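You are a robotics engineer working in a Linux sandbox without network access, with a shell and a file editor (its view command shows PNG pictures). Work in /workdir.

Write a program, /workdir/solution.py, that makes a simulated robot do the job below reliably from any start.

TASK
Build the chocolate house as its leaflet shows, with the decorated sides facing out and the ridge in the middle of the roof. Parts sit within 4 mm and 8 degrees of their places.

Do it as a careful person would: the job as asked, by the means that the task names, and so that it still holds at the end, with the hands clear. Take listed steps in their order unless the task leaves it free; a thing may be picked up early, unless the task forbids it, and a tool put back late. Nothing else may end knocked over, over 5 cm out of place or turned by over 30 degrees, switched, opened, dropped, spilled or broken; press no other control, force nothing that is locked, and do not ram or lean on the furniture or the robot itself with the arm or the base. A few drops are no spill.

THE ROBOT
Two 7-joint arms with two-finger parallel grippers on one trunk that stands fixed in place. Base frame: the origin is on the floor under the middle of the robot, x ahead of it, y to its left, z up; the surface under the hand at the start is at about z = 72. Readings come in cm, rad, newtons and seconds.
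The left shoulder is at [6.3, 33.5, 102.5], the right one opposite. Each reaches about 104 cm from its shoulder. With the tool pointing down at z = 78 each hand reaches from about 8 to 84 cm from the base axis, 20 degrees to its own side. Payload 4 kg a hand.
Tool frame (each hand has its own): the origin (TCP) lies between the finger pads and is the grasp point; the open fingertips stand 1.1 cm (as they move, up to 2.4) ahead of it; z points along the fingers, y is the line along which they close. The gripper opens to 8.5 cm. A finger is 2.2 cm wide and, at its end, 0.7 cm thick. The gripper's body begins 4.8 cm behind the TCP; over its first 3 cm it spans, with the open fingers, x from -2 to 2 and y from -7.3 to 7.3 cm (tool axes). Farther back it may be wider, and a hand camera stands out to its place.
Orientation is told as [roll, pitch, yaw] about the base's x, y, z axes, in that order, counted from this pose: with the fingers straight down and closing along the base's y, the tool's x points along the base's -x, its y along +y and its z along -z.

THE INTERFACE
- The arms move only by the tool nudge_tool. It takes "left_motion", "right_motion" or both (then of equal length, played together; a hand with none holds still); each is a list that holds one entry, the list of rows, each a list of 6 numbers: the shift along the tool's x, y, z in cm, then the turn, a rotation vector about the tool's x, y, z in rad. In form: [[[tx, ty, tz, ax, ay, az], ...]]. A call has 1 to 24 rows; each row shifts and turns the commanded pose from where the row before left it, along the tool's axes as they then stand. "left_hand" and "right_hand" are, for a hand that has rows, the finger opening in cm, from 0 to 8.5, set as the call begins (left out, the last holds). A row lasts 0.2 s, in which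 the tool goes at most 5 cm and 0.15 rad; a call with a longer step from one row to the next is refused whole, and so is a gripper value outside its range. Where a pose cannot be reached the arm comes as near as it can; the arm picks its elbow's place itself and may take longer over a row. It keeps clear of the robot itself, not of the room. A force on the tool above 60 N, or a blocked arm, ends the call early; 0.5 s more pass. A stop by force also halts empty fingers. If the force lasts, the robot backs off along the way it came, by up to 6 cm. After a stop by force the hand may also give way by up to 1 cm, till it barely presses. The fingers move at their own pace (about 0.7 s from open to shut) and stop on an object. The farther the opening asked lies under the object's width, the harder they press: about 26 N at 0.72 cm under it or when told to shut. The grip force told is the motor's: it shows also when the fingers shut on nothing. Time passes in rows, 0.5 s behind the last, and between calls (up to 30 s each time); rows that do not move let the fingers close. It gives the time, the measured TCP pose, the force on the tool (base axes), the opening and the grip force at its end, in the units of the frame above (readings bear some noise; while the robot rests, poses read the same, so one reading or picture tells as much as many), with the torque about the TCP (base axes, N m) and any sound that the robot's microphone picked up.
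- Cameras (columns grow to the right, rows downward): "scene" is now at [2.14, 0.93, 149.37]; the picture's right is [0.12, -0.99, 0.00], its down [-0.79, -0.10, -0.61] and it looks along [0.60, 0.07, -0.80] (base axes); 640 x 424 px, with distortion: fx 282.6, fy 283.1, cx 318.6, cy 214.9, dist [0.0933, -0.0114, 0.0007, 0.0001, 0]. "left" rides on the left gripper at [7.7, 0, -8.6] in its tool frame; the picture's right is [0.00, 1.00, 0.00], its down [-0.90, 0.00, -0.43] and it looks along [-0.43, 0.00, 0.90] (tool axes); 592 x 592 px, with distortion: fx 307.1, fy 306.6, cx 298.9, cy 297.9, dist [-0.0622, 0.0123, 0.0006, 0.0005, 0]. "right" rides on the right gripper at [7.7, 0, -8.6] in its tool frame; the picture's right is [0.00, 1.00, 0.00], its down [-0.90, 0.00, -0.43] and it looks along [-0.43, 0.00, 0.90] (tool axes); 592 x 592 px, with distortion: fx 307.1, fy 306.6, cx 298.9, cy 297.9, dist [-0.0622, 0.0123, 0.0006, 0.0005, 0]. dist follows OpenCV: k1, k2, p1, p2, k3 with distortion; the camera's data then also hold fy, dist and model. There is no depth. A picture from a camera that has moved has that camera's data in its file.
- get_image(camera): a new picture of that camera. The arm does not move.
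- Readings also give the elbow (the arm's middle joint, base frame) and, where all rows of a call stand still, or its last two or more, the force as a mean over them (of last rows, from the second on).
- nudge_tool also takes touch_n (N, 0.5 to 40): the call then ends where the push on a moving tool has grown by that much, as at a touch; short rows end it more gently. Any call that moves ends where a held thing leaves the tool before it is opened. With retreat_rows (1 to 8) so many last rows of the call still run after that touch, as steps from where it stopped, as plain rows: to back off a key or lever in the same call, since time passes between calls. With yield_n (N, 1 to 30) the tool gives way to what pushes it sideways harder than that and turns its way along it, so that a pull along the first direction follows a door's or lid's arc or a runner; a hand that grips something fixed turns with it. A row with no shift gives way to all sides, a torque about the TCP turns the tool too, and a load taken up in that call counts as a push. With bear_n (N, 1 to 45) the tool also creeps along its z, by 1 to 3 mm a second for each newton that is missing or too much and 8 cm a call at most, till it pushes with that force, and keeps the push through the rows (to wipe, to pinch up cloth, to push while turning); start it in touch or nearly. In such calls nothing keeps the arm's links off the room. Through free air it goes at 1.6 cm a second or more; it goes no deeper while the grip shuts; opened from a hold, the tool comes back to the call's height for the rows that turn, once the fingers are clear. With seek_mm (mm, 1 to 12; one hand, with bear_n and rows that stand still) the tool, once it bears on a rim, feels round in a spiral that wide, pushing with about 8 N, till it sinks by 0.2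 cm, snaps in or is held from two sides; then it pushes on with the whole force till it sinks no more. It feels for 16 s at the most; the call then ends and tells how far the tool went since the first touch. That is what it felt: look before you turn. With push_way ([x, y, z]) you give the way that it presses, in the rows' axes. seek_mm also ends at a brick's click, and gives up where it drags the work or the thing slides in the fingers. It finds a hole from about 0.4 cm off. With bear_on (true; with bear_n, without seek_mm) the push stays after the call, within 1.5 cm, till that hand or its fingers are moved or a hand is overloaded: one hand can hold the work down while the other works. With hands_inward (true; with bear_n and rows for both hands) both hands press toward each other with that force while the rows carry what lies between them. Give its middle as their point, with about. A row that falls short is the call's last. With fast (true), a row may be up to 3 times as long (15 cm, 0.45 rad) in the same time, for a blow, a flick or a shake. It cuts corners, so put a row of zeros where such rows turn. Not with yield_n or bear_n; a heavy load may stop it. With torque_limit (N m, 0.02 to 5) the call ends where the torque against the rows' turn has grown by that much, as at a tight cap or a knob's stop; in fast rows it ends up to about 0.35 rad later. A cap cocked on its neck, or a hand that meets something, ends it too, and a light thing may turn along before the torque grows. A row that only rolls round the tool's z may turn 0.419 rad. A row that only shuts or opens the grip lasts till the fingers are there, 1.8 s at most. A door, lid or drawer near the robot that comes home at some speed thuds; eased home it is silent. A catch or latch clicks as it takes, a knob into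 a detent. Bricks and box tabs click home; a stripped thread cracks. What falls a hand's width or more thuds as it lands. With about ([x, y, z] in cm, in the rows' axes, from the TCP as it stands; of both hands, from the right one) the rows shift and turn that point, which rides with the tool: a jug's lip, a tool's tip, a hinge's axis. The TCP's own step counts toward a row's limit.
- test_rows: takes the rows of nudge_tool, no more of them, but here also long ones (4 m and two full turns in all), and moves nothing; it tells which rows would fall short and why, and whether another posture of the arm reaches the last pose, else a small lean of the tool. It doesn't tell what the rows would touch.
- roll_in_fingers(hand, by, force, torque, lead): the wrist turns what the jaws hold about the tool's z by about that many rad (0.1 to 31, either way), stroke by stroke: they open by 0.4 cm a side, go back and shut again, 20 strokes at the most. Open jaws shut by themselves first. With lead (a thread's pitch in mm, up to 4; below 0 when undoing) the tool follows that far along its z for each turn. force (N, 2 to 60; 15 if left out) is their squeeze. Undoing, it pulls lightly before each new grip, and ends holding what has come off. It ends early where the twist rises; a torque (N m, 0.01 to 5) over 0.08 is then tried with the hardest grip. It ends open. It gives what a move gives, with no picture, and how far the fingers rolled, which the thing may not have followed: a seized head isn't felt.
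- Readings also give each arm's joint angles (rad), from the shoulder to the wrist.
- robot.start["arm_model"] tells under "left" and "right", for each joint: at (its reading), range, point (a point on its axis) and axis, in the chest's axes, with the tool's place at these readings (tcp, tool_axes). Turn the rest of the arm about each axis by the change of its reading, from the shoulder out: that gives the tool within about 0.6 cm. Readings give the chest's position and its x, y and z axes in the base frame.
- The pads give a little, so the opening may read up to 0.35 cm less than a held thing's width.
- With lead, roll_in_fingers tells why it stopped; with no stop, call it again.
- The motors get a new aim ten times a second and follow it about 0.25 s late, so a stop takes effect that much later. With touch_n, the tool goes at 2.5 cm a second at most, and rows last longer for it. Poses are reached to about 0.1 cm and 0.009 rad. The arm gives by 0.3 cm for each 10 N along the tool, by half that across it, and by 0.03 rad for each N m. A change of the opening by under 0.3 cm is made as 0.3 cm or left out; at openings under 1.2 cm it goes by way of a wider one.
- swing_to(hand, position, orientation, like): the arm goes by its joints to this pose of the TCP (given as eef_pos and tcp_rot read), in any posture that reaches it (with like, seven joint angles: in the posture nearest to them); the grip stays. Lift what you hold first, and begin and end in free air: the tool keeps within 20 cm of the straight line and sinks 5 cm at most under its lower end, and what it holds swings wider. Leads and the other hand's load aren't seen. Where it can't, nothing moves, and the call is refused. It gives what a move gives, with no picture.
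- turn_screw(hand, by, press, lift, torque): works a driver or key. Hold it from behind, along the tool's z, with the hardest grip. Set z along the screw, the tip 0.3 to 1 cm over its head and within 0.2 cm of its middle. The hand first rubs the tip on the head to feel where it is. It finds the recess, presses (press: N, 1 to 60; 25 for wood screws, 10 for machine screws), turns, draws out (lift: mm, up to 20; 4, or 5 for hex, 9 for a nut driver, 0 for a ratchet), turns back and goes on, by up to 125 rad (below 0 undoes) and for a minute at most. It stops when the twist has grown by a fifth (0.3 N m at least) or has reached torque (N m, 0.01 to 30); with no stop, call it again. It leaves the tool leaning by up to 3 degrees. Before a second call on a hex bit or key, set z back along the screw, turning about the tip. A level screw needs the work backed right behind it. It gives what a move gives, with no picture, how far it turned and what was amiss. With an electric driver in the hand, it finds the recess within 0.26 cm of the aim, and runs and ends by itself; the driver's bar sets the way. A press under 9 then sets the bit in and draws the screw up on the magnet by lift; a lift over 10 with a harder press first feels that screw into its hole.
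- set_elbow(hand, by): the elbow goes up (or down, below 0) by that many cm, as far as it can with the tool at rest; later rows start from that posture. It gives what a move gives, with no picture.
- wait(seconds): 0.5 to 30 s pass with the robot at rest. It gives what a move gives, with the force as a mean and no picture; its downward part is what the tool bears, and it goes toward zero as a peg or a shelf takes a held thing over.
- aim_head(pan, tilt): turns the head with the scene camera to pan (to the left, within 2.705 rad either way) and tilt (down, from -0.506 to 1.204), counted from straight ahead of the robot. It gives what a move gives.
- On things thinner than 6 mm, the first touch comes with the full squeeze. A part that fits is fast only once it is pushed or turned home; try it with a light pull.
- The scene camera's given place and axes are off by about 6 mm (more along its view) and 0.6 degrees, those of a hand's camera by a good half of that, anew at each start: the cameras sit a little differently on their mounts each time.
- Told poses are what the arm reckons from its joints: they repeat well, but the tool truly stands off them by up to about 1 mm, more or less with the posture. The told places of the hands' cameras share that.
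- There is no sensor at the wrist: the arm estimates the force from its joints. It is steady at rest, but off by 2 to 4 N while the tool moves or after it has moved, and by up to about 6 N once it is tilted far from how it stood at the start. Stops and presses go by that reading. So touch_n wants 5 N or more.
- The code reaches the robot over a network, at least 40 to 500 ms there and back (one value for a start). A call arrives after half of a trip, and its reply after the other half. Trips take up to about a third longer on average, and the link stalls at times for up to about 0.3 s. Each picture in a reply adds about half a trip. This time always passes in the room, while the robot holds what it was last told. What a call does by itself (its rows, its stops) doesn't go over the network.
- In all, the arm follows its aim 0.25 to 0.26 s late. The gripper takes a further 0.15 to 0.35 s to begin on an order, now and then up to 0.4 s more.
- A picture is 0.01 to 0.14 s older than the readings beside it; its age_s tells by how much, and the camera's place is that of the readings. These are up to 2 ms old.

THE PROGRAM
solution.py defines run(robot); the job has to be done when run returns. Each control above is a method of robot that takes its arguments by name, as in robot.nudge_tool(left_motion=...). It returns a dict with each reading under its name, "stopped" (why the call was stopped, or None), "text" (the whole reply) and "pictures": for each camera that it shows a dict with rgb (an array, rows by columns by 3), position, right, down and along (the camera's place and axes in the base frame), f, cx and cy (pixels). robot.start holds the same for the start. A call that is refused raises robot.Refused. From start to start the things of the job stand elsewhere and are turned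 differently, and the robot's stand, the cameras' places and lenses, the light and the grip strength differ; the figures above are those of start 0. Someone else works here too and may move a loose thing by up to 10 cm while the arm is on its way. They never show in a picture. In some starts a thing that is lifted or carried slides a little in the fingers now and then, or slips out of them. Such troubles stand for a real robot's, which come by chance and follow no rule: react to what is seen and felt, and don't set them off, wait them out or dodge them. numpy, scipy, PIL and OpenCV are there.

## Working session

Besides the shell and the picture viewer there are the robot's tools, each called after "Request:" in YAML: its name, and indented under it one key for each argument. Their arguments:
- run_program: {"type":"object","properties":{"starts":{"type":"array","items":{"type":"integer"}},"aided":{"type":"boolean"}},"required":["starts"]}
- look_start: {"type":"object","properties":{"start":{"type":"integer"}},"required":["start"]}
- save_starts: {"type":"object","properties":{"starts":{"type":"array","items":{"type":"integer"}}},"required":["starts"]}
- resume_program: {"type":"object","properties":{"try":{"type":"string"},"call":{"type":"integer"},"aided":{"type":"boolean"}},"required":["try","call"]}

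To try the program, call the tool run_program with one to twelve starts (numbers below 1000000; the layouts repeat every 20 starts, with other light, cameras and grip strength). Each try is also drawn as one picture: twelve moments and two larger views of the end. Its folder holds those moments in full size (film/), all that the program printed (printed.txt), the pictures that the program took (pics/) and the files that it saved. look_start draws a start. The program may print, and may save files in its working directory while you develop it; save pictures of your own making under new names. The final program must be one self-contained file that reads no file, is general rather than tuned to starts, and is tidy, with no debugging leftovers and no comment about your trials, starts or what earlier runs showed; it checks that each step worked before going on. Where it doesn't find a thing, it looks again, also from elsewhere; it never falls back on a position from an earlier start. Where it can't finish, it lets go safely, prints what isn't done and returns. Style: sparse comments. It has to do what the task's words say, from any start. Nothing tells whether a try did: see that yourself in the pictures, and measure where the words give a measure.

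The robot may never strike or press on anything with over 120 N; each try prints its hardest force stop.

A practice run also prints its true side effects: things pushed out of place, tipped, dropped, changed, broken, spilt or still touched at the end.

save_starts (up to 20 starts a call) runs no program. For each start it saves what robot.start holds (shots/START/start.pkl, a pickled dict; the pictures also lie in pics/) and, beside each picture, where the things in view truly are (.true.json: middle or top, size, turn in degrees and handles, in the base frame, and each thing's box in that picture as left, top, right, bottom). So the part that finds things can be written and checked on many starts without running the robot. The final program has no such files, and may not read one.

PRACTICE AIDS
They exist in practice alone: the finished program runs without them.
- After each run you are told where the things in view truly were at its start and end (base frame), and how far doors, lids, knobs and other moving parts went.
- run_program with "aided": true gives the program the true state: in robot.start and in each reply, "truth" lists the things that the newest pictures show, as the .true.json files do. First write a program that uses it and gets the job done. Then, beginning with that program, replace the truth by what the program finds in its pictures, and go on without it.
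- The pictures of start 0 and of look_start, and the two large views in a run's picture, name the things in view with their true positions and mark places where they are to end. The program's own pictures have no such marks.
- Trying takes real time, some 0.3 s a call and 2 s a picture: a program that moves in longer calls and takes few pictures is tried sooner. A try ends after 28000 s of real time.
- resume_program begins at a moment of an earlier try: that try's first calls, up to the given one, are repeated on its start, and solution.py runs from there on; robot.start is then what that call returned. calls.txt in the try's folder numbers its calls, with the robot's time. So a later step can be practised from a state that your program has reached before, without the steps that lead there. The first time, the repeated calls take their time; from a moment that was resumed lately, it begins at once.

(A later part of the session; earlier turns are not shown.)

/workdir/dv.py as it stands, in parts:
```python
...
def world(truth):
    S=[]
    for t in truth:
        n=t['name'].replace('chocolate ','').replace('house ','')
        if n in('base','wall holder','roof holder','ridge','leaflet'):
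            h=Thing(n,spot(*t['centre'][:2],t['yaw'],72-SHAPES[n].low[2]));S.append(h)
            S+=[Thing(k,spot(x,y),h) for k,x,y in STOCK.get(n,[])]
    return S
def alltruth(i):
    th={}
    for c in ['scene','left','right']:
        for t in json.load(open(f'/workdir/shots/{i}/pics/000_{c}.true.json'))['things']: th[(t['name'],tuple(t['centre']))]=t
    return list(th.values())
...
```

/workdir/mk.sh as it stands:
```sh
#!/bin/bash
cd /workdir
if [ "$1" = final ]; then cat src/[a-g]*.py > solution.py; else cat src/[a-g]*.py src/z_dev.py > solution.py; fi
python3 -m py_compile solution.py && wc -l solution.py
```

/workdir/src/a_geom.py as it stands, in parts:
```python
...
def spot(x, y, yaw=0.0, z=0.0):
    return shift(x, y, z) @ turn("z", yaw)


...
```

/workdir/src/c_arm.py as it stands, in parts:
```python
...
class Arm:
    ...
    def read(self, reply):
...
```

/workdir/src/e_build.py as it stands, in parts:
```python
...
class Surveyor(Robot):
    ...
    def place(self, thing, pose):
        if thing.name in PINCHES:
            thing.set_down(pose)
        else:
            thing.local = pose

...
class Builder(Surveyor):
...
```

```bash
cd /workdir && cat src/e_build.py
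```

```text
# ---------------------------------------------------------------- getting about

class Robot:
    """The two arms and the things that they know of."""

    def __init__(self, robot):
        self.robot = robot
        self.arms = left, right = Arm(robot, "left"), Arm(robot, "right")
        left.other, right.other = right, left
        self.things = []

    def room(self):
        return [t for t in self.things if not t.lost and not t.root.lost]

    def scene(self):
        return self.room() + [t for arm in self.arms for t in (arm.hand, *arm.links)]

    def obstacles(self, arm, with_other=True):
        return [t for t in self.room() if t is not arm.held] + [arm.other.hand, *arm.other.links] * with_other

    def travel(self, arm, goal, q, opening=None):
        way = route(arm, goal, q, self.obstacles(arm), opening)
        for mover in (arm.other, arm):
            if way is None and not mover.held and self.park(mover):
                way = route(arm, goal, q, self.obstacles(arm), opening)
        if way is None:
            raise Trouble(f"there is no clear way for the {arm.side} arm")
        poses, joints = way
        if not near(arm.pose, poses[0], 0.5, 2) and not arm.move(poses[0], step=2.0):
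            raise Trouble(f"the {arm.side} arm met something")
        if not arm.move(poses[1:], opening=opening):
            raise Trouble(f"the {arm.side} arm met something")
        if not near(arm.pose, poses[-1], 0.8, 3) or (not arm.held and abs(arm.joints - joints).max() > 0.6):
            arm.swing(poses[-1], joints)
        if not near(arm.pose, poses[-1], 0.8, 3):
            raise Trouble(f"the {arm.side} arm fell short")
        if not near(poses[-1], goal, 0.1, 1):
            self.creep(arm, goal)

    def approach(self, arm, T, q, opening=None, height=0.0):
        """Travels to free air near the pose."""
        others = self.obstacles(arm, arm.other.held is not None)
        for goal, joints in exits(arm, T, arm.solve(T, q)[0][0], others, 2.5, opening, height):
            return self.travel(arm, goal, joints, opening)
        raise Trouble(f"the {arm.side} hand cannot get to its work")

    def creep(self, arm, poses):
        start = arm.pose
        if not arm.move(poses, step=0.5, touch_n=9):
            arm.move(between(arm.pose, start, int(apart(arm.pose, start)[0] / 2) + 1)[0], step=0.5)
            raise Trouble(f"the {arm.side} hand touched something")

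    def park(self, arm):
        """Takes the arm out to its side; returns whether it moved."""
        goal = arm.forward(arm.PARKED[None])[0][0]
        way = None if near(arm.pose, goal, 3, 10) else route(arm, goal, arm.PARKED, self.obstacles(arm))
        return way is not None and arm.move(way[0][0], step=2.0) and arm.move(way[0][1:])

    def clear_view(self):
        for arm in self.arms + self.arms[:1]:
            if not arm.held:
                self.park(arm)

    def watch(self, arm, ghost, merit, elevations, keep_off=(), aside=-99):
        """Brings the arm's camera to where it would see most of the ghost, weighing directions by their merit.
        Its wrist stays so far to its own side. Returns whether there was such a place."""
        target = apply(ghost.pose, ghost.shape.centre * (1, 1, 0.5))
        obstacles = self.obstacles(arm) + list(keep_off)
        scene = [t for t in self.obstacles(arm.other, False) if not near(t.pose, ghost.pose, 0.1, 1)] + [*keep_off[:1], ghost]

        def view(T):
            camera = copy(arm.lens)
            camera.told = T @ arm.camera
            seen = len(Edges(camera, [ghost], scene + [Thing("hand", T, shape=gripper(8.5))]).pixels)
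            return (seen + 5) * merit(unit(camera.told[:3, 3] - target)) / norm(camera.told[:3, 3] - target)

        best = []
        for T, q, cost in [(arm.pose, arm.joints, None)] * (arm.width > 8) + viewpoints(arm, target, (27, 35), elevations):
            bodies = arm.bodies(T, q, 8.5)
            if ((apply(T, -20 * Z) - target)[1] * np.sign(arm.points[1, 1]) > aside
                    and clearance(bodies, [], 10) >= 10 and clearance(bodies, obstacles, 4) >= 4):
                best.append((view(T) * (1.3 if cost is None else 1 / (1 + 0.15 * cost + 0.05 * norm(q - arm.joints))), T, q))
            if len(best) == 50:
                break
        for _, T, q in sorted(best, key=lambda b: -b[0])[:6]:
            if T is not arm.pose and route(arm, T, q, self.obstacles(arm), 8.5):
                self.travel(arm, T, q, 8.5)
            if near(arm.pose, T, 1, 4):
                return True
        return False


# ---------------------------------------------------------------- finding and measuring

def level(node):
    """Puts a board's model flat on the table."""
    T = node.local
    node.local = spot(T[0, 3], T[1, 3], np.degrees(np.arctan2(T[1, 0], T[0, 0])),
                      TABLE_Z - (node.shape.low[2] if node.shape else 0))


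class Surveyor(Robot):
    """Keeps the models of the things where the things are."""

    def __init__(self, robot):
        super().__init__(robot)
        self.head = Thing("mount", np.eye(4))
        for name in ("base", "roof holder", "wall holder", "leaflet", "ridge"):
            thing = Thing(name, spot(55, 0, z=TABLE_Z), berth=1.5 * (name == "leaflet"))
            thing.lost = True
            self.things += [thing] + [Thing(part, spot(x, y), thing) for part, x, y in STOCK.get(name, [])]
        self.base = self.things[0]
        self.seen = set()

    def overview(self, pan=0.05):
        self.robot.aim_head(pan=pan, tilt=0.92)
        return Picture(self.robot.get_image(camera="scene")["pictures"]["scene"], self.head)

    def locate(self, thing, pictures, reach):
        """Searches the pictures for a thing within reach of where it was, and puts its model at the likeliest pose.
        Returns the share of its edges that show there."""
        group = [t for t in self.things if t.rides_on(thing) and (t is thing or not t.lost)]
        scene = [t for t in self.scene() if t not in group]
        boards = [t for t in scene if t.name in ("base", *STOCK)]
        part, was = thing.name in PINCHES, thing.pose
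        dropped = part and thing in self.seen
        step = 1.2 if part else 2.5
        places = thing.middle[:2] + list(product(np.arange(-(reach // step), reach // step + 1) * step, repeat=2))
        places = np.c_[places, np.full(len(places), TABLE_Z)]
        for board in boards * dropped:
            places[(abs(apply(inv(board.pose), places)) < board.shape.high)[:, :2].all(1), 2] = board.pose[2, 3]
        moves = np.tile(np.eye(4), (len(places), 1, 1))
        moves[:, :3, 3] = places
        groups = [moves @ turn("z", yaw) @ T for T in lying(thing.name)[:3 if dropped else 1] for yaw in range(0, 360, 15)]
        sway = spread((0.6, 0.6, 0.5), (9, 9, 6)) if dropped else spread((step / 2, step / 2, 0), (0, 0, 6))
        found = scan([Colours(p, scene) for p in pictures], [(t.shape, inv(was) @ t.pose) for t in group],
                     groups + [was[None]] * dropped, sway)
        best = 0, 0, was
        for score, T in [f for f in found[:5] if f[0] > max(0, 0.6 * found[0][0])]:
            self.place(thing, T)
            free = {thing: spread(0.4, 5)} if dropped else {thing.root: spread((0.5, 0.5, 0), (0, 0, 2))}
            edges = share(fit(pictures, group, scene + group, free, list(free)))
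            best = max(best, (score * edges ** 2, edges, thing.pose), key=lambda b: b[0])
        self.place(thing, best[2])
        return best[1]

    def place(self, thing, pose):
        if thing.name in PINCHES:
            thing.set_down(pose)
        else:
            thing.local = pose

    def find(self, thing):
        """Looks for a lost thing with the head, then with a hand from one side after another.
        A part that has fallen must show in two pictures of a hand."""
        fallen = thing.name in PINCHES and thing in self.seen
        was, pictures = thing.pose, []
        self.clear_view()
        for attempt in range(8):
            if attempt in (0, 4):
                self.place(thing, was)
                edges = self.locate(thing, [self.overview(0.05 - 0.05 * attempt)], 28 if thing in self.seen and not attempt else 48)
            else:
                pictures = pictures[-1:] + self.look_at(thing, pictures[-2:])
                edges = self.locate(thing, pictures, 7 if edges > 0.5 else 22) if pictures else 0
            if edges > 0.6 and (not fallen or (len(pictures) == 2 and attempt != 4)):
                thing.lost = False
                self.seen.update(t for t in self.things if t.rides_on(thing))
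                return self.settle(thing, pictures) if fallen else None
            if edges < 0.4:
                self.place(thing, was)
        self.place(thing, was)
        raise Stuck(f"the {thing.name} is not to be found")

    def look_at(self, thing, earlier):
        """A picture of the thing by the nearer free hand, from another side than the earlier ones."""
        def merit(direction):
            fresh = min([norm(direction - unit(p.pose[:3, 3] - thing.middle)) for p in earlier] + [0.8])
            return fresh ** 2 * (1.5 - (thing.name == "tree") * direction @ thing.pose[:3, 2])

        for arm in sorted(self.arms, key=lambda arm: abs(arm.points[1, 1] - thing.middle[1])):
            if not arm.held and self.watch(arm, Thing(thing.name, thing.pose), merit, (45, 60, 75)):
                return [arm.picture()]
        return []

    def settle(self, part, pictures):
        """Refines the pose of a fallen part: a tree by the corners of its trunk, a plate by what it lies on."""
        start, best = part.pose, (-1, None)
        for spin in range(0, 90, 15) if part.name == "tree" else [0]:
            part.set_down(start @ turn("z", spin))
            hits = fit(pictures, [part], self.scene(), {part: spread(0.2, (3, 3, 6))})[part][0]
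            best = max(best, (hits, part.pose), key=lambda b: b[0])
        T = best[1]
        middle = apply(T, part.shape.centre)
        for rest, top in product(lying(part.name) * (part.name != "tree"),
                                 [TABLE_Z] + [t.pose[2, 3] for t in self.room() if t.name in ("base", *STOCK)]):
            flat = Thing("spot", T @ inv(rest))
            level(flat)
            flat = spot(*middle[:2], z=top) @ frame(flat.local[:3, :3]) @ rest
            others = [t for t in self.room() if t is not part]
            if near(flat, T, 0.5, 5) and clearance([(part.shape, raised(flat, 0.1))], others, 0.1) > 0.02:
                T = flat
        part.set_down(T)

    def measure(self, pictures, board, reach):
        """Fits the board with all on it, as the first picture's arm reckons; raises Trouble if it has moved."""
        things = [t for t in self.room() if t.rides_on(board)]
        level(board)
        was = board.local
        free = {board: spread((reach, reach, 0.12), (0.25, 0.25, 4 * reach)),
                **{p.slack: spread(0.15, 0.25) for p in pictures[1:]}}
        edges = share(fit(pictures, things, self.scene(), free, [board] * (reach > 0.3)))
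        if edges < 0.68 and board.shape:
            fitted, board.local = board.local, was
            again = self.locate(board, pictures, 13)
            if again < edges + 0.1:
                board.local = fitted
            edges = max(edges, again)
        if edges < 0.5:
            board.local, (board if board.shape else things[0]).lost = was, True
            raise Trouble(f"the {things[0].name} is not where it was")
        if not near(board.local, was, 2.2, 8):
            raise Trouble(f"the {things[0].name} has moved")

    def review(self):
        """Checks with the head whether anything stands elsewhere now."""
        self.clear_view()
        picture = self.overview()
        for root in {t.root: None for t in self.room() if t.root.name != "hand"}:
            things, was = [t for t in self.room() if t.rides_on(root)], root.local
            found = fit([picture], things, self.scene(), {root: spread((0.7, 0.7, 0), (0, 0, 2))}, [root])
            if share(found) < 0.55:
                root.local = was
                (root if root.shape else things[0]).lost = sum(total for _, total in found.values()) > 40

    def calibrate(self, arm):
        """Finds how the hand's camera sits on its mount, from pictures of the base with the wrist rolled."""
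        centre = self.base.pose[:3, 3]
        ahead = unit(unit((centre - arm.points[1]) * (1, 1, 0)) * 0.4 - Z)
        across = unit(np.cross(ahead, Z))
        T = frame(np.array([np.cross(across, ahead), across, ahead]).T, centre - 19 * ahead)
        T = min((T, T @ turn("z", 180)), key=lambda T: abs(arm.solve(T)[0][0, 6]))
        pictures, seen_from = [], []
        for roll in (-75, 0, 75):
            goal = T @ turn("z", roll)
            self.travel(arm, goal, arm.solve(goal)[0][0], 8.5)
            pictures.append(arm.picture())
            if len(pictures) == 1:
                self.locate(self.base, pictures, 6)
            self.measure(pictures[-1:], self.base, 0.6)
            seen_from.append(inv(self.base.pose) @ pictures[-1].pose)
        spreads = np.r_[spread(0.4, 0.5), spread((2, 2, 0.06), (0.3, 0.3, 5))]
        level(self.base)

        def errors(x):
            mount, base = twist(x[:6] * spreads[:6]), self.base.pose @ twist(x[6:] * spreads[6:])
            return np.concatenate([x] + [untwist(inv(p.told @ mount) @ base @ S) / spread(0.04, 0.1)
                                         for p, S in zip(pictures, seen_from)])

        result = least_squares(errors, np.zeros(12))
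        if abs(result.fun).max() > 7:
            raise Trouble(f"the pictures of the {arm.side} hand disagree")
        arm.mount.local = twist(result.x[:6] * spreads[:6])
        self.base.local = self.base.local @ twist(result.x[6:] * spreads[6:])
        arm.calibrated = True
        self.park(arm)

    def calibrate_head(self):
        """Corrects the head camera's pose by the base, which the hands have measured, and the other things with it."""
        picture = self.overview()
        before = picture.pose
        if share(fit([picture], [self.base], self.scene(), {self.head: spread(0.6, 0.7)}, [self.head])) < 0.6:
            self.head.local = np.eye(4)
        correction = picture.pose @ inv(before)
        for root in {t.root for t in self.room()} - {self.base}:
            root.local = correction @ root.local
            level(root)

    def check_hold(self, arm, pictures):
        """Measures how the part lies in the fingers; returns whether it has slid."""
        part, pads, scene = arm.held, arm.held.parent, self.scene()
        was = pads.local
        steady = fit(pictures, [part], scene, {pads: spread((0.07, 0.04, 0.07), (0.4, 0.8, 0.4))}, reaches=(3, 2, 2))
        best = steady[part][0] * 1.15 + 6, pads.local, steady
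        for shift_by, turn_by in ((0.3, 2), (0.7, 7), (0.5, 25)):
            if share(best[2]) < 0.8:
                pads.local = was
                fit(pictures, [part], scene, {pads: spread((shift_by, 0.04, shift_by), (0.4, turn_by, 0.4))}, [pads], (5,))
                found = fit(pictures, [part], scene, {pads: spread((0.3, 0.04, 0.3), (0.4, 3, 0.4))}, reaches=(3, 2, 2))
                best = max(best, (found[part][0], pads.local, found), key=lambda b: b[0])
        pads.local = best[1] if share(best[2]) > 0.35 else was
        return not near(was, pads.local, 0.3, 3)


# ---------------------------------------------------------------- building

class Builder(Surveyor):
    PECKS = [(0, 0, 0), (0, 0, 0), (0, 0.12, 0), (0, -0.12, 0), (0.17, 0, 0), (-0.17, 0, 0), (0, 0.24, 0), (0, -0.24, 0)]

    def __init__(self, robot):
        super().__init__(robot)
        self.built = {}

    def take(self, plan):
        arm, part, grip = plan.arm, plan.part, plan.grip
        giver = arm.other if plan.meeting else None

        def tool():
            return part.pose @ turn("x", plan.lean) @ grip.pose

        def look(reach):
            if giver:
                self.check_hold(giver, [giver.picture(), arm.picture()])
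            else:
                self.measure([arm.picture()], part.root, reach)

        if giver:
            self.travel(giver, *plan.meeting)
        opening = min(8.5, round(grip.opening + 0.25 * abs(plan.lean), 1))
        self.approach(arm, tool() @ grip.away, plan.pick_q, opening, 0 if giver else 8)
        if plan.seat and not giver:
            self.post_watcher(plan)
        look(0.6)
        arm.move(between(arm.pose, tool() @ grip.away, 2)[0], step=2.0)
        self.creep(arm, [tool() @ grip.away] + [tool()] * (not part.loose and not giver))
        if part.loose or giver:
            look(0.35)
            self.creep(arm, [tool() @ grip.away, tool()])
        else:
            look(0.25)
        if not near(arm.pose, tool(), 1.0, 5):
            raise Trouble(f"the {part.name} has moved")
        if not near(arm.pose, tool(), 0.2, 1.2):
            arm.move(tool(), step=0.5)
        arm.set_fingers(0.0)
        if abs(arm.width - grip.width) > 0.35:
            self.release(arm, grip)
            part.lost = not giver
            raise Trouble(f"the fingers missed the {part.name}")
        up = Z if part.loose else part.pose[:3, 2] - np.radians(plan.lean) * part.pose[:3, 1]
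        part.local = part.local @ turn("x", plan.lean)
        if giver:
            giver.let_go()
        self.clasp(arm, part, grip)
        if giver:
            self.release(giver, giver.grip)
        else:
            arm.move(shift(*1.5 * up) @ arm.pose, step=0.6)

    def clasp(self, arm, part, grip):
        """The part rides with the hand from now on, squared by the pads."""
        pads = Thing("pads", shift(z=fingertip(grip.width) - 1.2), arm.hand)
        ideal = inv(grip.pose)
        off = untwist(inv(pads.pose) @ part.pose @ inv(ideal) @ pads.local) * (1, 0, 1, 0, 1, 0)
        part.parent, part.local = pads, twist(off) @ inv(pads.local) @ ideal
        arm.held, arm.grip = part, grip

    def release(self, arm, grip):
        if arm.held:
            arm.let_go()
        arm.set_fingers(grip.opening)
        arm.move(arm.pose @ grip.away, step=0.6)

    def post_watcher(self, plan):
        """Brings the other hand's camera to where it will see the part over its seat."""
        arm = plan.arm
        end = plan.seat.hover @ (inv(arm.load[1]) if arm.held else plan.grip.pose)
        poses, joints = sweep(arm, arm.pose, arm.joints, raised(end, 6), plan.put_q)
        keep_off = [ghost for T, q in [(end, plan.put_q), *zip(poses[::-5], joints[::-5])]
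                    for ghost in ghosts(arm.bodies(T, q, plan.grip.opening))]
        if not self.watch(arm.other, Thing(plan.part.name, plan.seat.hover),
                          lambda direction: 0.35 + abs(direction @ end[:3, 1]), (28, 42), keep_off, 16):
            self.park(arm.other)

    def put(self, plan):
        arm, part, seat = plan.arm, plan.part, plan.seat

        def tool(pose):
            return pose @ inv(part.pose) @ arm.pose

        def look(reach):
            pictures = [arm.picture(), arm.other.picture()]
            self.measure(pictures, seat.board, reach)
            if self.check_hold(arm, pictures) and Plan(arm, part, [seat], self.room()).cost == np.inf:
                raise Trouble(f"the {part.name} has slid in the fingers")

        self.approach(arm, tool(seat.entry), plan.put_q, height=2.5)
        look(0.6)
        self.creep(arm, [tool(seat.entry), tool(seat.hover)])
        for x, y, yaw in self.PECKS:
            for _ in range(3):
                look(0.25)
                close = near(part.pose, seat.hover, 0.3, 1.5)
                arm.move(tool(seat.hover @ spot(x, y, yaw)), step=0.5)
                if close:
                    break
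            arm.move(tool(raised(seat.pose, 0.0 if seat.slotted else 0.08) @ spot(x, y, yaw)), step=0.2, touch_n=6)
            if part.pose[2, 3] - seat.pose[2, 3] < 0.4:
                break
            arm.move(raised(arm.pose, 0.6), step=0.5)
        else:
            raise Trouble(f"the {part.name} does not go in")
        self.release(arm, arm.grip)
        pictures = [arm.picture(), arm.other.picture()]
        part.parent, part.local = seat.board, seat.rest
        if seat.place is not None:
            self.built[seat.place] = part
        self.measure(pictures, seat.board, 0.25)
        self.check_seated([part], pictures)

    def check_seated(self, parts, pictures):
        for part in parts:
            rest = part.local
            found = fit(pictures, [part], self.scene(), {part: spread(0.2, 3)}, [part])
            fitted, part.local = part.local, rest
            steady = fit(pictures, [part], self.scene(), {part: spread(0.05, 1)}, reaches=(3, 2))
            part.local = rest
            off = not near(fitted @ shift(*part.shape.centre), rest @ shift(*part.shape.centre), 0.4, 8)
            if steady[part][1] > 40 and (max(share(found), share(steady)) < 0.4 or (off and share(found) > share(steady) + 0.15)):
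                self.built = {place: t for place, t in self.built.items() if t is not part}
                part.set_down(part.pose)
                part.lost = True
        if any(part.lost for part in parts):
            raise Trouble(f"the {next(part.name for part in parts if part.lost)} does not sit right")

    def best_plan(self, arms, part, choices):
        return min((Plan(arm, part, choices, self.room()) for arm in arms), key=lambda plan: plan.cost)

    def choose(self, places):
        """The plan for the next part of a step. A part that has fallen goes first."""
        name = PLACES[places[0]][0]
        parts = [t for t in self.room() if t.name == name and t not in self.built.values()]
        choices = [seat for place in places for seat in seats(self.base, place)]
        for arm in self.arms:
            if arm.held:
                choices += spare_seats(arm.held, self.room())
                plan = self.best_plan([arm], arm.held, choices)
                return plan if plan.cost < 20 else self.best_plan([arm.other], arm.held, choices)
        for part in parts:
            if part.loose:
                plan = self.best_plan(self.arms, part, choices + spare_seats(part, self.room()))
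                return plan if plan.cost < 20 else self.best_plan(self.arms, part, [])
        plans = {(i, k): self.best_plan(self.arms, part, seats(self.base, place))
                 for i, part in enumerate(parts) for k, place in enumerate(places)}

        def total(key):
            rest = plans.get((1 - key[0], 1 - key[1]))
            return plans[key].cost + (0.9 * min(rest.cost, 50) if rest else 0)

        plan = plans[min(plans, key=total)]
        return plan if plan.cost < np.inf else self.best_plan(self.arms, parts[0], spare_seats(parts[0], self.room()))

    def open_places(self):
        return [place for place in range(len(PLACES)) if place not in self.built]

    def advance(self):
        """Does the next thing that is needed; returns whether the house is finished."""
        for thing in self.things:
            if thing.lost:
                self.find(thing)
        if not all(arm.calibrated for arm in self.arms):
            for arm in self.arms:
                if not arm.calibrated:
                    self.calibrate(arm)
            self.calibrate_head()
        places = self.open_places()
        if not places:
            return self.inspect()
        plan = self.choose([place for place in places if PLACES[place][0] == PLACES[places[0]][0]])
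        if plan.cost == np.inf:
            raise Trouble(f"there is no grip for the {plan.part.name}")
        watched = not plan.arm.held and not plan.meeting
        if not plan.arm.held:
            self.take(plan)
        if plan.seat:
            if not watched:
                self.post_watcher(plan)
            self.put(plan)
        return False

    def inspect(self):
        self.clear_view()
        pictures = self.look_at(self.base, [])
        pictures += self.look_at(self.base, pictures)
        if pictures:
            self.measure(pictures, self.base, 0.6)
            self.check_seated(list(self.built.values()), pictures)
        return True

    def build(self):
        tries, trouble = Counter(), None
        while True:
            stage = len(self.built)
            tries[stage] += 1
            if tries[stage] > 12:
                raise Stuck(trouble or "no try brought it further")
            try:
                if trouble and tries[stage] % 3 == 0:
                    self.review()
                if self.advance():
                    return
            except Trouble as cause:
                trouble = cause

    def stand_down(self):
        """Lowers what a hand still holds till it rests, lets it go, and takes the hands away."""
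        for arm in self.arms:
            with suppress(Trouble):
                if arm.held:
                    height = apply(arm.held.pose, arm.held.shape.corners)[:, 2].min() - TABLE_Z
                    arm.move(raised(arm.pose, -height), step=0.4, touch_n=6)
                    self.release(arm, arm.grip)
        self.clear_view()


def run(robot):
    builder = Builder(robot)
    try:
        builder.build()
    except Stuck as cause:
        missing = [PLACES[place][0] for place in builder.open_places()]
        print(f"Not finished: {cause}. Not in place: {', '.join(missing) or 'none that is known'}.")
    builder.stand_down()
```

```bash
cd /workdir && cat src/z_dev.py dv.py fake.py t2.py; ls; ls tries 2>/dev/null
```

```text
# ---- DEV
import pickle as _pk, time as _tm, traceback as _tb, io as _io
np.set_printoptions(precision=2, suppress=True, linewidth=200)
_D = dict(npic=0, nfit=0, ncall=0, t=0, truth=None, b=None)
_log = open("log.txt", "w")
def LOG(*a):
    print("[%d %.0fs]" % (_D["ncall"], _D["t"]), *a, file=_log, flush=True)
_CL = ("Shape", "Thing", "Picture", "Arm", "Builder", "Grip", "Seat", "Plan")
def _plain(o, memo):
    if id(o) in memo: return memo[id(o)]
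    if isinstance(o, Shape):
        for n, s in SHAPES.items():
            if s is o: return ("@shape", n)
        if hasattr(o, "key"): return ("@gripper", o.key)
    if isinstance(o, _Robot): return None
    if type(o).__name__ in _CL:
        r = memo[id(o)] = {"@": type(o).__name__}
        for k, v in o.__dict__.items():
            r[k] = ("@rgb", o.idx) if k == "rgb" else None if k.startswith("_") else _plain(v, memo)
        return r
    if isinstance(o, dict): return {"@dict": [(_plain(k, memo), _plain(v, memo)) for k, v in o.items()]}
    if isinstance(o, set): return {"@set": [_plain(v, memo) for v in o]}
    if isinstance(o, (list, tuple)): return [_plain(v, memo) for v in o]
    return None if callable(o) else o
_snaps = open("snaps.pkl", "wb")
def SNAP(tag, **k):
    _D["nfit"] += 1
    _pk.dump((_D["nfit"], tag, _plain(dict(k, call=_D["ncall"]), {})), _snaps); _snaps.flush()
    return _D["nfit"]
_g0 = gripper
def gripper(o):
    s = _g0(o); s.key = o; return s
_pi = Picture.__init__
def _pinit(self, data, *a):
    _pi(self, data, *a); self.idx = _D["npic"]
Picture.__init__ = _pinit
class _Robot:
    def __init__(s, r): s.r = r; s.start = r.start; s.Refused = r.Refused
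    def __getattr__(s, n):
        def f(**k):
            try: o = getattr(s.r, n)(**k)
            except s.Refused as e:
                LOG("  REFUSED", n, e); raise
            _D["ncall"] += 1; _D["t"] = o.get("time", _D["t"])
            if n == "get_image":
                _D["npic"] += 1
                if "truth" in o: _D["truth"] = o["truth"]; SNAP("truth", idx=_D["npic"], truth=repr(o["truth"]))
            else:
                for arm in _D["b"].arms:
                    h = arm.side
                    if h + "_motion" in k or k.get("hand") == h:
                        e = ""
                        if h + "_motion" in k:
                            T = arm.pose
                            for r in k[h + "_motion"][0]: T = T @ twist(r)
                            R = Rot.from_euler("xyz", o[h + "_tcp_rot"]).as_matrix() @ DOWN
                            e = "d %s err %s %.1f" % (T[:3, 3] - arm.pose[:3, 3], o[h + "_eef_pos"] - T[:3, 3], apart(T, frame(R))[1])
                        snd = [l for l in o.get("text", "").split("\n") if "sound" in l or "heard" in l]
                        LOG("   ", n[:5], h[0], len(k[h + "_motion"][0]) if h + "_motion" in k else "", np.array(o[h + "_eef_pos"]), e, "q", np.array(o[h + "_joint angles"]), "w", o[h + "_width"], "F", o[h + "_ft_force"], (o["stopped"] or "")[:110], *snd)
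            return o
        return f
def _wrap(cls, name, pre=None, post=None):
    f = getattr(cls, name) if cls else globals().get(name)
    def g(*a, **k):
        c = pre(*a, **k) if pre else None
        t = _tm.time()
        try: r = f(*a, **k)
        except (Trouble, Stuck) as e:
            if not getattr(e, "seen", 0): e.seen = 1; LOG("TROUBLE in", name, e); print("[%d] trouble in" % _D["ncall"], name + ":", e)
            raise
        if post: post(c, r, _tm.time() - t, *a, **k)
        return r
    setattr(cls, name, g) if cls else globals().__setitem__(name, g)
def _v(T):
    v = untwist(T); return "%s %s" % (v[:3], np.degrees(v[3:]).round(1))
def _truth(t):
    c = [x for x in _D["truth"] or [] if x["name"].endswith(t.name)]
    if not c: return ""
    x = min(c, key=lambda x: norm(x["centre"] - t.middle))
    return "TRUE off %s yaw %s/%.0f tilt %s/%.0f" % (t.middle - x["centre"], x["yaw"], np.degrees(np.arctan2(t.pose[1, 0], t.pose[0, 0])), x["tilt"], np.degrees(np.arccos(min(1, t.pose[2, 2]))))
def _fit_pre(pictures, things, scene, free, search=None, reaches=(5, 3, 2, 2)):
    return SNAP("fit", pictures=pictures, things=things, scene=scene, free=free, search=search, reaches=reaches), {n: n.local for n in free}
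def _fit_post(c, r, dt, pictures, things, scene, free, *a, **k):
    LOG(" fit#%d" % c[0], [p.idx for p in pictures], "%.2f" % share(r), " ".join("%s %d/%d" % (t.name[-5:], *r[t]) for t in things if r[t][1])[:80], "|", "; ".join(n.name[-6:] + " " + _v(inv(c[1][n]) @ n.local) for n in free))
_wrap(None, "fit", _fit_pre, _fit_post)
_wrap(Builder, "__init__", lambda s, r: _D.update(b=s))
_wrap(Builder, "take", lambda s, p, *a: LOG("TAKE#%d" % SNAP("take", b=s, plan=p), p.part.name, p.arm.side, "cost %.1f" % p.cost, "lean", p.lean, "meet" * bool(p.meeting), "at", p.part.pose[:3, 3], "grip", p.grip.pose[:3, 3], p.grip.pose[:3, 2], p.grip.pose[:3, 1], "q", p.pick_q, "->", p.put_q))
_wrap(Builder, "put", lambda s, p, *a: LOG("PUT#%d" % SNAP("put", b=s, plan=p), p.part.name, p.seat.board.name, p.seat.local[:3, 3], "q", p.put_q), lambda c, r, dt, s, p: LOG("DONE", p.part.name, _truth(p.part)))
_wrap(Builder, "calibrate", None, lambda c, r, dt, s, arm: LOG("MOUNT", arm.side, _v(arm.mount.local)))
_wrap(Builder, "travel", lambda s, arm, goal, q, *a: LOG("  travel#%d" % SNAP("travel", b=s, arm=arm, goal=goal, q=q, a=a), arm.side, goal[:3, 3], "q", q))
_wrap(Builder, "watch", None, lambda c, r, dt, s, arm, *a: LOG("  watch %.1fs" % dt, r, (arm.pose @ arm.camera)[:3, 3]))
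_wrap(Builder, "locate", lambda s, t, p, reach: SNAP("locate", b=s, thing=t, pictures=p, reach=reach), lambda c, r, dt, s, t, p, reach: LOG("LOCATE#%d %.1fs" % (c, dt), t.name, "%.2f" % r, t.middle, t.pose[:3, 1], _truth(t)))
_wrap(Builder, "find", None, lambda c, r, dt, s, t: LOG("FOUND", t.name, t.middle, t.pose[:3, 1], t.pose[:3, 2], _truth(t)))
def _hold_post(c, r, dt, s, arm, p):
    LOG(" HOLD#%d" % c[0], "SLID" * r, _v(inv(c[1]) @ arm.held.parent.local), _truth(arm.held))
    if r: print("[%d] slid" % _D["ncall"], arm.held.name, _v(inv(c[1]) @ arm.held.parent.local))
_wrap(Builder, "check_hold", lambda s, arm, p: (SNAP("hold", b=s, arm=arm, pictures=p), arm.held.parent.local), _hold_post)
_wrap(Builder, "choose", lambda s, p: SNAP("choose", b=s, places=p), lambda c, r, dt, s, p: LOG("CHOOSE#%d %.1fs" % (c, dt)))
_wrap(Builder, "advance"); _wrap(Builder, "review", lambda s: LOG("REVIEW")); _wrap(Builder, "build")
_run = run
def run(robot):
    t0 = _tm.time(); c0 = _tm.process_time()
    try: _run(_Robot(robot))
    except Exception:
        LOG(_tb.format_exc()); print(_tb.format_exc()[-600:])
    print("DEV built %d calls %d pics %d sim %.0fs real %.0fs cpu %.0fs" % (len(_D["b"].built), _D["ncall"], _D["npic"], _D["t"], _tm.time() - t0, _tm.process_time() - c0))
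import pickle, json, time, os
for f in sorted(os.listdir('/workdir/src')):
    if f[0] in 'abcdefg' and f.endswith('.py'): exec(compile(open('/workdir/src/'+f).read(),f,'exec'))
np.set_printoptions(precision=2,suppress=True,linewidth=180)
def loadp(p,mount=None):
    o=pickle.load(open(p,'rb')); pic=Picture(list(o['pictures'].values())[0],mount); pic.o=o; pic.cam=list(o['pictures'])[0]; return pic
def save(n,im): cv2.imwrite(n,np.ascontiguousarray(np.clip(im,0,255).astype(np.uint8)[:,:,::-1]))
def tile(ims,n):
    h=max(i.shape[0] for i in ims);w=max(i.shape[1] for i in ims)
    ims=[np.pad(i,((0,h-i.shape[0]),(0,w-i.shape[1]),(0,0))) for i in ims];ims+=[ims[0]*0]*(-len(ims)%n)
    return np.vstack([np.hstack(ims[i:i+n]) for i in range(0,len(ims),n)])
def overlay(pic,scene,z=2,crop=None,g=.6,dots=None):
    H,W=pic.rgb.shape[:2];x0,y0,x1,y1=crop or (0,0,W,H)
    U,V=np.meshgrid(x0+(np.arange(int((x1-x0)*z))+.5)/z-.5,y0+(np.arange(int((y1-y0)*z))+.5)/z-.5);px=np.stack([U,V],-1)
    im=(np.clip(pic.sample(px),0,255)/255)**g*255
    if scene:
        idx,d,m,up=trace([(t.shape,t.pose) for t in scene],pic.pose[:3,3],pic.rays(px))
        L=(idx*100+m).reshape(U.shape);e=np.zeros(U.shape,bool);e[:-1]|=L[1:]!=L[:-1];e[:,:-1]|=L[:,1:]!=L[:,:-1]
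        im[e]=im[e]*.3+np.array([0,255,255])*.7
    im=np.ascontiguousarray(im)
    if dots is not None:
        off,st=dots.measure(2)
        for p,o,s in zip(dots.pixels,off,st):
            cv2.circle(im,(int((p[0]-x0+.5)*z),int((p[1]-y0+.5)*z)),1,(0,255,0) if abs(o)<1 and s>3 else (255,0,0),-1)
    return im
def around(pic,P,r):
    c=pic.project(np.array(P,float));return (int(c[0]-r),int(c[1]-r),int(c[0]+r),int(c[1]+r))
def world(truth):
    S=[]
    for t in truth:
        n=t['name'].replace('chocolate ','').replace('house ','')
        if n in('base','wall holder','roof holder','ridge','leaflet'):
            h=Thing(n,spot(*t['centre'][:2],t['yaw'],72-SHAPES[n].low[2]));S.append(h)
            S+=[Thing(k,spot(x,y),h) for k,x,y in STOCK.get(n,[])]
    return S
def alltruth(i):
    th={}
    for c in ['scene','left','right']:
        for t in json.load(open(f'/workdir/shots/{i}/pics/000_{c}.true.json'))['things']: th[(t['name'],tuple(t['centre']))]=t
    return list(th.values())
def handthing(st,h,w=None):
    g=Thing('hand',frame(Rot.from_euler('xyz',st[h+'_tcp_rot']).as_matrix()@DOWN,st[h+'_eef_pos']));g.shape=gripper(round(min(8.5,st[h+'_width']),1));return g

import glob,ast
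class Run:
    def __init__(s,name):
        s.dir=sorted(glob.glob(f'/workdir/runs/{name}*'))[0];s.snaps={};s.truth={}
        f=open(s.dir+'/snaps.pkl','rb')
        while True:
            try:n,tag,d=pickle.load(f)
            except Exception:break
            s.snaps[n]=(tag,d)
            if tag=='truth':
                d=dict(d['@dict']);s.truth[d['idx']]=ast.literal_eval(d['truth'])
        s.files=[p for p in sorted(glob.glob(s.dir+'/pics/*.png'),key=lambda p:int(os.path.basename(p).split('_')[0])) if not os.path.basename(p).startswith('000')]
    def rgb(s,i): return cv2.imread(s.files[i-1])[:,:,::-1].astype(np.float32)
    def pic(s,i):
        d=json.load(open(s.files[i-1][:-4]+'.json'));d['rgb']=s.rgb(i);p=Picture(d);p.idx=i;return p
    def get(s,n):
        memo={}
        def un(o):
            if isinstance(o,tuple) and o and isinstance(o[0],str) and o[0][0]=='@':
                return SHAPES[o[1]] if o[0]=='@shape' else gripper(o[1]) if o[0]=='@gripper' else (s.rgb(o[1]) if o[1] else np.zeros((592,592,3),np.float32))
            if isinstance(o,dict):
                if id(o) in memo:return memo[id(o)]
                if '@set' in o:return {un(v) for v in o['@set']}
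                if '@dict' in o:return {un(k):un(v) for k,v in o['@dict']}
                r=memo[id(o)]=object.__new__(globals()[o['@']])
                for k,v in o.items():
                    if k!='@':r.__dict__[k]=un(v)
                return r
            if isinstance(o,list):return [un(v) for v in o]
            return o
        return un(s.snaps[n][1])
def vv(T):
    v=untwist(T);return "%s %s"%(v[:3],np.degrees(v[3:]).round(1))
def showfit(run,n,z=3,r=110,refit=True,full=False,g=.6):
    k=run.get(n);k.pop('call',0);st={x:x.local for x in k['free']}
    if refit:
        f=fit(**k);print(n,[(t.name,int(a),int(b)) for t,(a,b) in f.items() if b],[(x.name,vv(inv(st[x])@x.local)) for x in st])
    t=k['things'][0];ims=[]
    for p in k['pictures']:
        crop=None if full else around(p,apply(t.pose,t.shape.centre),r)
        ims.append(overlay(p,k['scene'],z,crop,g,Edges(p,k['things'],k['scene'])))
    return ims
# kinematic stand-in with rendered pictures, to catch plain bugs before a real try
import sys,os,pickle,numpy as np
os.makedirs('/tmp/fake',exist_ok=True);os.chdir('/tmp/fake')
sys.path.insert(0,'/workdir');import solution as S,dv
from solution import *
class Fake:
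    class Refused(Exception): pass
    def __init__(s,i):
        s.start=pickle.load(open(f'/workdir/shots/{i}/start.pkl','rb'));s.st=dict(s.start);s.arms={h:Arm(s,h) for h in('left','right')};s.truth=dv.alltruth(i)
    def out(s):
        for h,a in s.arms.items():
            s.st[h+'_eef_pos']=a.pose[:3,3];s.st[h+'_tcp_rot']=Rot.from_matrix(a.pose[:3,:3]@DOWN).as_euler('xyz');s.st[h+'_joint angles']=a.joints;s.st[h+'_width']=a.width
        return dict(s.st)
    def nudge_tool(s,**k):
        for h,a in s.arms.items():
            if h+'_motion' in k:
                assert len(k[h+'_motion'][0])<=24
                if h+'_hand' in k: a.width=k[h+'_hand'] or s.grip
                for r in k[h+'_motion'][0]:
                    assert norm(r[:3])<=5 and norm(r[3:])<=.15
                    a.hand.local=a.pose@twist(r);q,m=a.solve(a.pose,a.joints);a.joints=q[0]
                    if m[0]<-.5: print('unreach',h,a.pose[:3,3],q)
        return s.out()
    def swing_to(s,hand,position,orientation,like):
        a=s.arms[hand];a.hand.local=frame(Rot.from_euler('xyz',orientation).as_matrix()@DOWN,position);a.joints=np.array(like);print('swing');return s.out()
    def aim_head(s,**k): return s.out()
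    def get_image(s,camera):
        d=dict(s.start['pictures'][camera])
        if camera!='scene':
            T=s.arms[camera].pose@s.arms[camera].camera;d.update(position=T[:3,3],right=T[:3,0],down=T[:3,1],along=T[:3,2])
        return dict(pictures={camera:d},truth=s.truth)
S.fit=lambda pictures,things,*a:{t:(90,100) for t in things}
f=Fake(int(sys.argv[1]));t0=S.Builder.take
def take(b,p,*a): f.grip=p.grip.width;return t0(b,p,*a)
S.Builder.take=take
S.run(f)
from dv import *
import sys
class R: pass
for n in PINCHES:
    t=time.time();g=grips(n);print(n,len(g),round(min(x.cost for x in g),2),round(time.time()-t,2),end='; ')
print()
def desc(T):
    return '%3.0f'%np.degrees(np.arccos(min(1,-T[2,2])))
for i in map(int,sys.argv[1:]):
    r=R();r.start=pickle.load(open(f'/workdir/shots/{i}/start.pkl','rb'))
    arms=[Arm(r,s) for s in('left','right')]
    W=world(alltruth(i));base=[t for t in W if t.name=='base'][0];out=[];t0=time.time()
    for name,places in STEPS:
        parts=[t for t in W if t.name==name];places=list(places)
        while parts:
            P={(a,b):min((Plan(arm,p,seats(base,name,pl),W) for arm in arms),key=lambda p:p.cost) for a,p in enumerate(parts) for b,pl in enumerate(places)}
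            k=min(P,key=lambda k:min(P[k].cost,60)+(min(P[1-k[0],1-k[1]].cost,50) if len(parts)>1 else 0));p=P[k]
            if p.cost<np.inf: out.append('%s:%s%.1f(%s%s)'%(name[-4:],p.arm.side[0],p.cost,desc(p.part.pose@p.grip.pose),desc(p.seat.pose@p.grip.pose))+('p%d'%(p.seat.cost*40) if name=='roof slab' else '')+('L%d'%p.lean if p.lean else ''))
            else: out.append(name[-4:]+':XXXX')
            part=parts.pop(k[0]);part.parent=base;part.local=places.pop(k[1])
    print(i,base.pose[:2,3],'%.0fs'%(time.time()-t0),' '.join(out),flush=True)
__pycache__
all.txt
ba0.py
cam.py
dv.py
ex2.py
ex_head.py
fake.py
g1.py
g10.py
g2.py
g3.py
g4.py
g5.py
g6.py
g7.py
g8.py
g9.py
geo.py
mk.sh
mountR0.npy
pics
runs
s1.py
shots
solution.py
src
src_v1
start0
t1.py
t2.py
t3.py
v
```

```bash
cd /workdir && python3 - <<'E'
s=open('fake.py').read()
s=s.replace("S.fit=lambda pictures,things,*a:{t:(90,100) for t in things}",'''S.fit=lambda pictures,things,*a,**k:{t:(90,100) for t in things}
W={t.name:t for t in dv.world(dv.alltruth(int(sys.argv[1])))}
def loc(b,thing,pictures,reach):
    if thing.name in W: b.place(thing,W[thing.name].pose)
    else: print('no truth',thing.name); b.place(thing,spot(60,22,0,73.6) if 'holder' in thing.name else spot(90,0,90,72))
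    return .9
S.Builder.locate=loc
S.SNAP=lambda *a,**k:0''').replace("os.makedirs('/tmp/fake',exist_ok=True);os.chdir('/tmp/fake')","os.makedirs('/tmp/fake/'+sys.argv[1],exist_ok=True);os.chdir('/tmp/fake/'+sys.argv[1])").replace("return dict(pictures={camera:d},truth=s.truth)","return dict(pictures={camera:d})")
open('fake.py','w').write(s)
E
./mk.sh && export OMP_NUM_THREADS=1 OPENBLAS_NUM_THREADS=1 && (time python3 fake.py 0) 2>&1 | tail -20; grep -E "TAKE|CHOOSE|watch|TROUBLE" /tmp/fake/0/log.txt | cut -c1-200
```

```text
1666 solution.py
swing
swing
DEV built 12 calls 321 pics 110 sim 0s real 30s cpu 30s

real	0m30.307s
user	0m29.152s
sys	0m1.071s
[33 0s] CHOOSE#0 0.7s
[33 0s] TAKE#0 wall right cost 0.7 lean 0  at [ 52.98 -16.92  73.6 ] grip [0.   0.   4.41] [ 0.  0. -1.] [-0. -1. -0.] q [ 0.34  0.77  0.02  1.67 -0.03  0.71 -2.  ] -> [ 0.51  1.23 -0.01  0.58  0.01  
[35 0s]   watch 0.6s True [72.36 32.18 92.41]
[54 0s] CHOOSE#0 0.1s
[54 0s] TAKE#0 wall right cost 0.8 lean 0  at [ 59.93 -17.77  73.6 ] grip [0.65 0.   4.43] [-0.26  0.   -0.97] [-0. -1. -0.] q [ 0.11  0.84 -0.03  1.53 -0.35  0.74 -1.56] -> [ 0.68  1.21 -0.02  0.65  
[57 0s]   watch 0.5s True [62.8  40.53 92.41]
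[79 0s] CHOOSE#0 0.8s
[79 0s] TAKE#0 gable right cost 0.6 lean 0  at [ 73.82 -19.48  73.6 ] grip [0.   0.   9.11] [ 0.  0. -1.] [-0. -1. -0.] q [ 0.2   1.14  0.02  0.62 -0.01  1.37 -1.88] -> [ 0.61  1.15  0.    0.61 -0.   
[84 0s]   watch 0.5s True [ 42.99  23.3  100.57]
[104 0s] CHOOSE#0 0.1s
[104 0s] TAKE#0 gable right cost 1.4 lean 0  at [ 66.87 -18.63  73.6 ] grip [-1.81  0.    7.13] [ 0.5   0.   -0.87] [-0. -1. -0.] q [ 0.49  1.25  0.09  0.57  0.35  1.61 -2.17] -> [ 0.27  1.15 -0.13  0
[106 0s]   watch 0.4s True [ 42.99  23.3  100.57]
[127 0s] CHOOSE#0 1.1s
[127 0s] TAKE#0 door left cost 2.0 lean 0  at [60.99 29.13 73.6 ] grip [ 0.   -1.18  3.79] [ 0.    0.26 -0.97] [1. 0. 0.] q [ 0.2   0.78  0.08  1.74  0.2   0.4  -0.73] -> [ 0.49  0.87  0.01  1.51  0.1
[131 0s]   watch 0.6s True [ 56.41 -23.7   92.25]
[150 0s] CHOOSE#0 1.0s
[150 0s] TAKE#0 roof slab left cost 0.9 lean 0  at [64.54 35.86 73.6 ] grip [0.   0.   5.61] [ 0.  0. -1.] [-0. -1. -0.] q [-0.06  0.9  -0.02  1.29  0.02  0.95  1.21] -> [ 0.12  1.06 -0.12  0.97 -0.56
[154 0s]   watch 0.7s True [ 63.58 -17.5   99.16]
[174 0s] CHOOSE#0 0.2s
[174 0s] TAKE#0 roof slab left cost 1.1 lean 0  at [70.53 38.4  73.6 ] grip [0.   0.   5.61] [ 0.  0. -1.] [0. 1. 0.] q [-0.07  1.04  0.04  0.97 -0.04  1.13 -1.87] -> [ 0.46  1.09  0.02  0.69  0.18  1
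[176 0s]   watch 0.4s True [ 63.58 -17.5   99.16]
[195 0s] CHOOSE#0 0.6s
[195 0s] TAKE#0 ridge left cost 0.9 lean 0  at [47.8  6.3 72. ] grip [0.   0.   5.18] [ 0.  0. -1.] [1. 0. 0.] q [ 0.57  0.78  0.01  1.67 -0.02  0.69 -2.37] -> [ 0.41  1.04 -0.01  0.7   0.01  1.41 -0.
[198 0s]   watch 0.9s True [ 63.44 -17.56  97.27]
[218 0s] CHOOSE#0 3.4s
[218 0s] TAKE#0 tree left cost 0.9 lean 0  at [48.19 31.63 73.6 ] grip [0.   0.   3.36] [ 0.  0. -1.] [0. 1. 0.] q [ 0.08  0.71  0.07  1.94 -0.09  0.5  -1.91] -> [ 0.55  1.11  0.    0.93 -0.    1.1  -
[221 0s]   watch 0.9s True [ 46.43 -28.32  92.81]
[241 0s] CHOOSE#0 0.8s
[241 0s] TAKE#0 tree left cost 1.0 lean 0  at [54.61 25.99 73.6 ] grip [0.   0.   3.36] [ 0.  0. -1.] [-0. -1. -0.] q [ 0.11  0.8  -0.04  1.69  0.05  0.65  0.98] -> [ 0.28  1.   -0.05  1.19  0.05  0.9
[244 0s]   watch 0.8s True [ 48.71 -12.08  92.81]
[263 0s] CHOOSE#0 1.0s
[263 0s] TAKE#0 fence left cost 0.8 lean 0  at [53.07 34.47 73.6 ] grip [0.   0.   2.68] [ 0.  0. -1.] [-1. -0. -0.] q [-0.14  0.79 -0.16  1.77  0.2   0.6   2.6 ] -> [ 0.52  1.   -0.03  1.21  0.03  0.
[267 0s]   watch 0.6s True [ 38.12 -14.71  98.92]
[287 0s] CHOOSE#0 0.1s
[287 0s] TAKE#0 fence left cost 0.8 lean 0  at [57.86 36.5  73.6 ] grip [0.   0.   2.68] [ 0.  0. -1.] [1. 0. 0.] q [-0.06  0.85  0.02  1.59 -0.02  0.71 -0.32] -> [ 0.35  0.94 -0.02  1.36  0.03  0.84 
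[291 0s]   watch 0.3s True [ 38.12 -14.71  98.92]
[315 0s]   watch 1.7s True [62.11 12.25 99.37]
[318 0s]   watch 1.7s True [ 56.85  -8.96 103.6 ]
```

```bash
cd /workdir && export OMP_NUM_THREADS=1 OPENBLAS_NUM_THREADS=1 && (for i in $(seq 1 19); do echo "== $i $(python3 fake.py $i 2>&1 | grep -v swing | tail -6)"; done > /tmp/fake_all.txt 2>&1 &)
```

```text
(no output)
```

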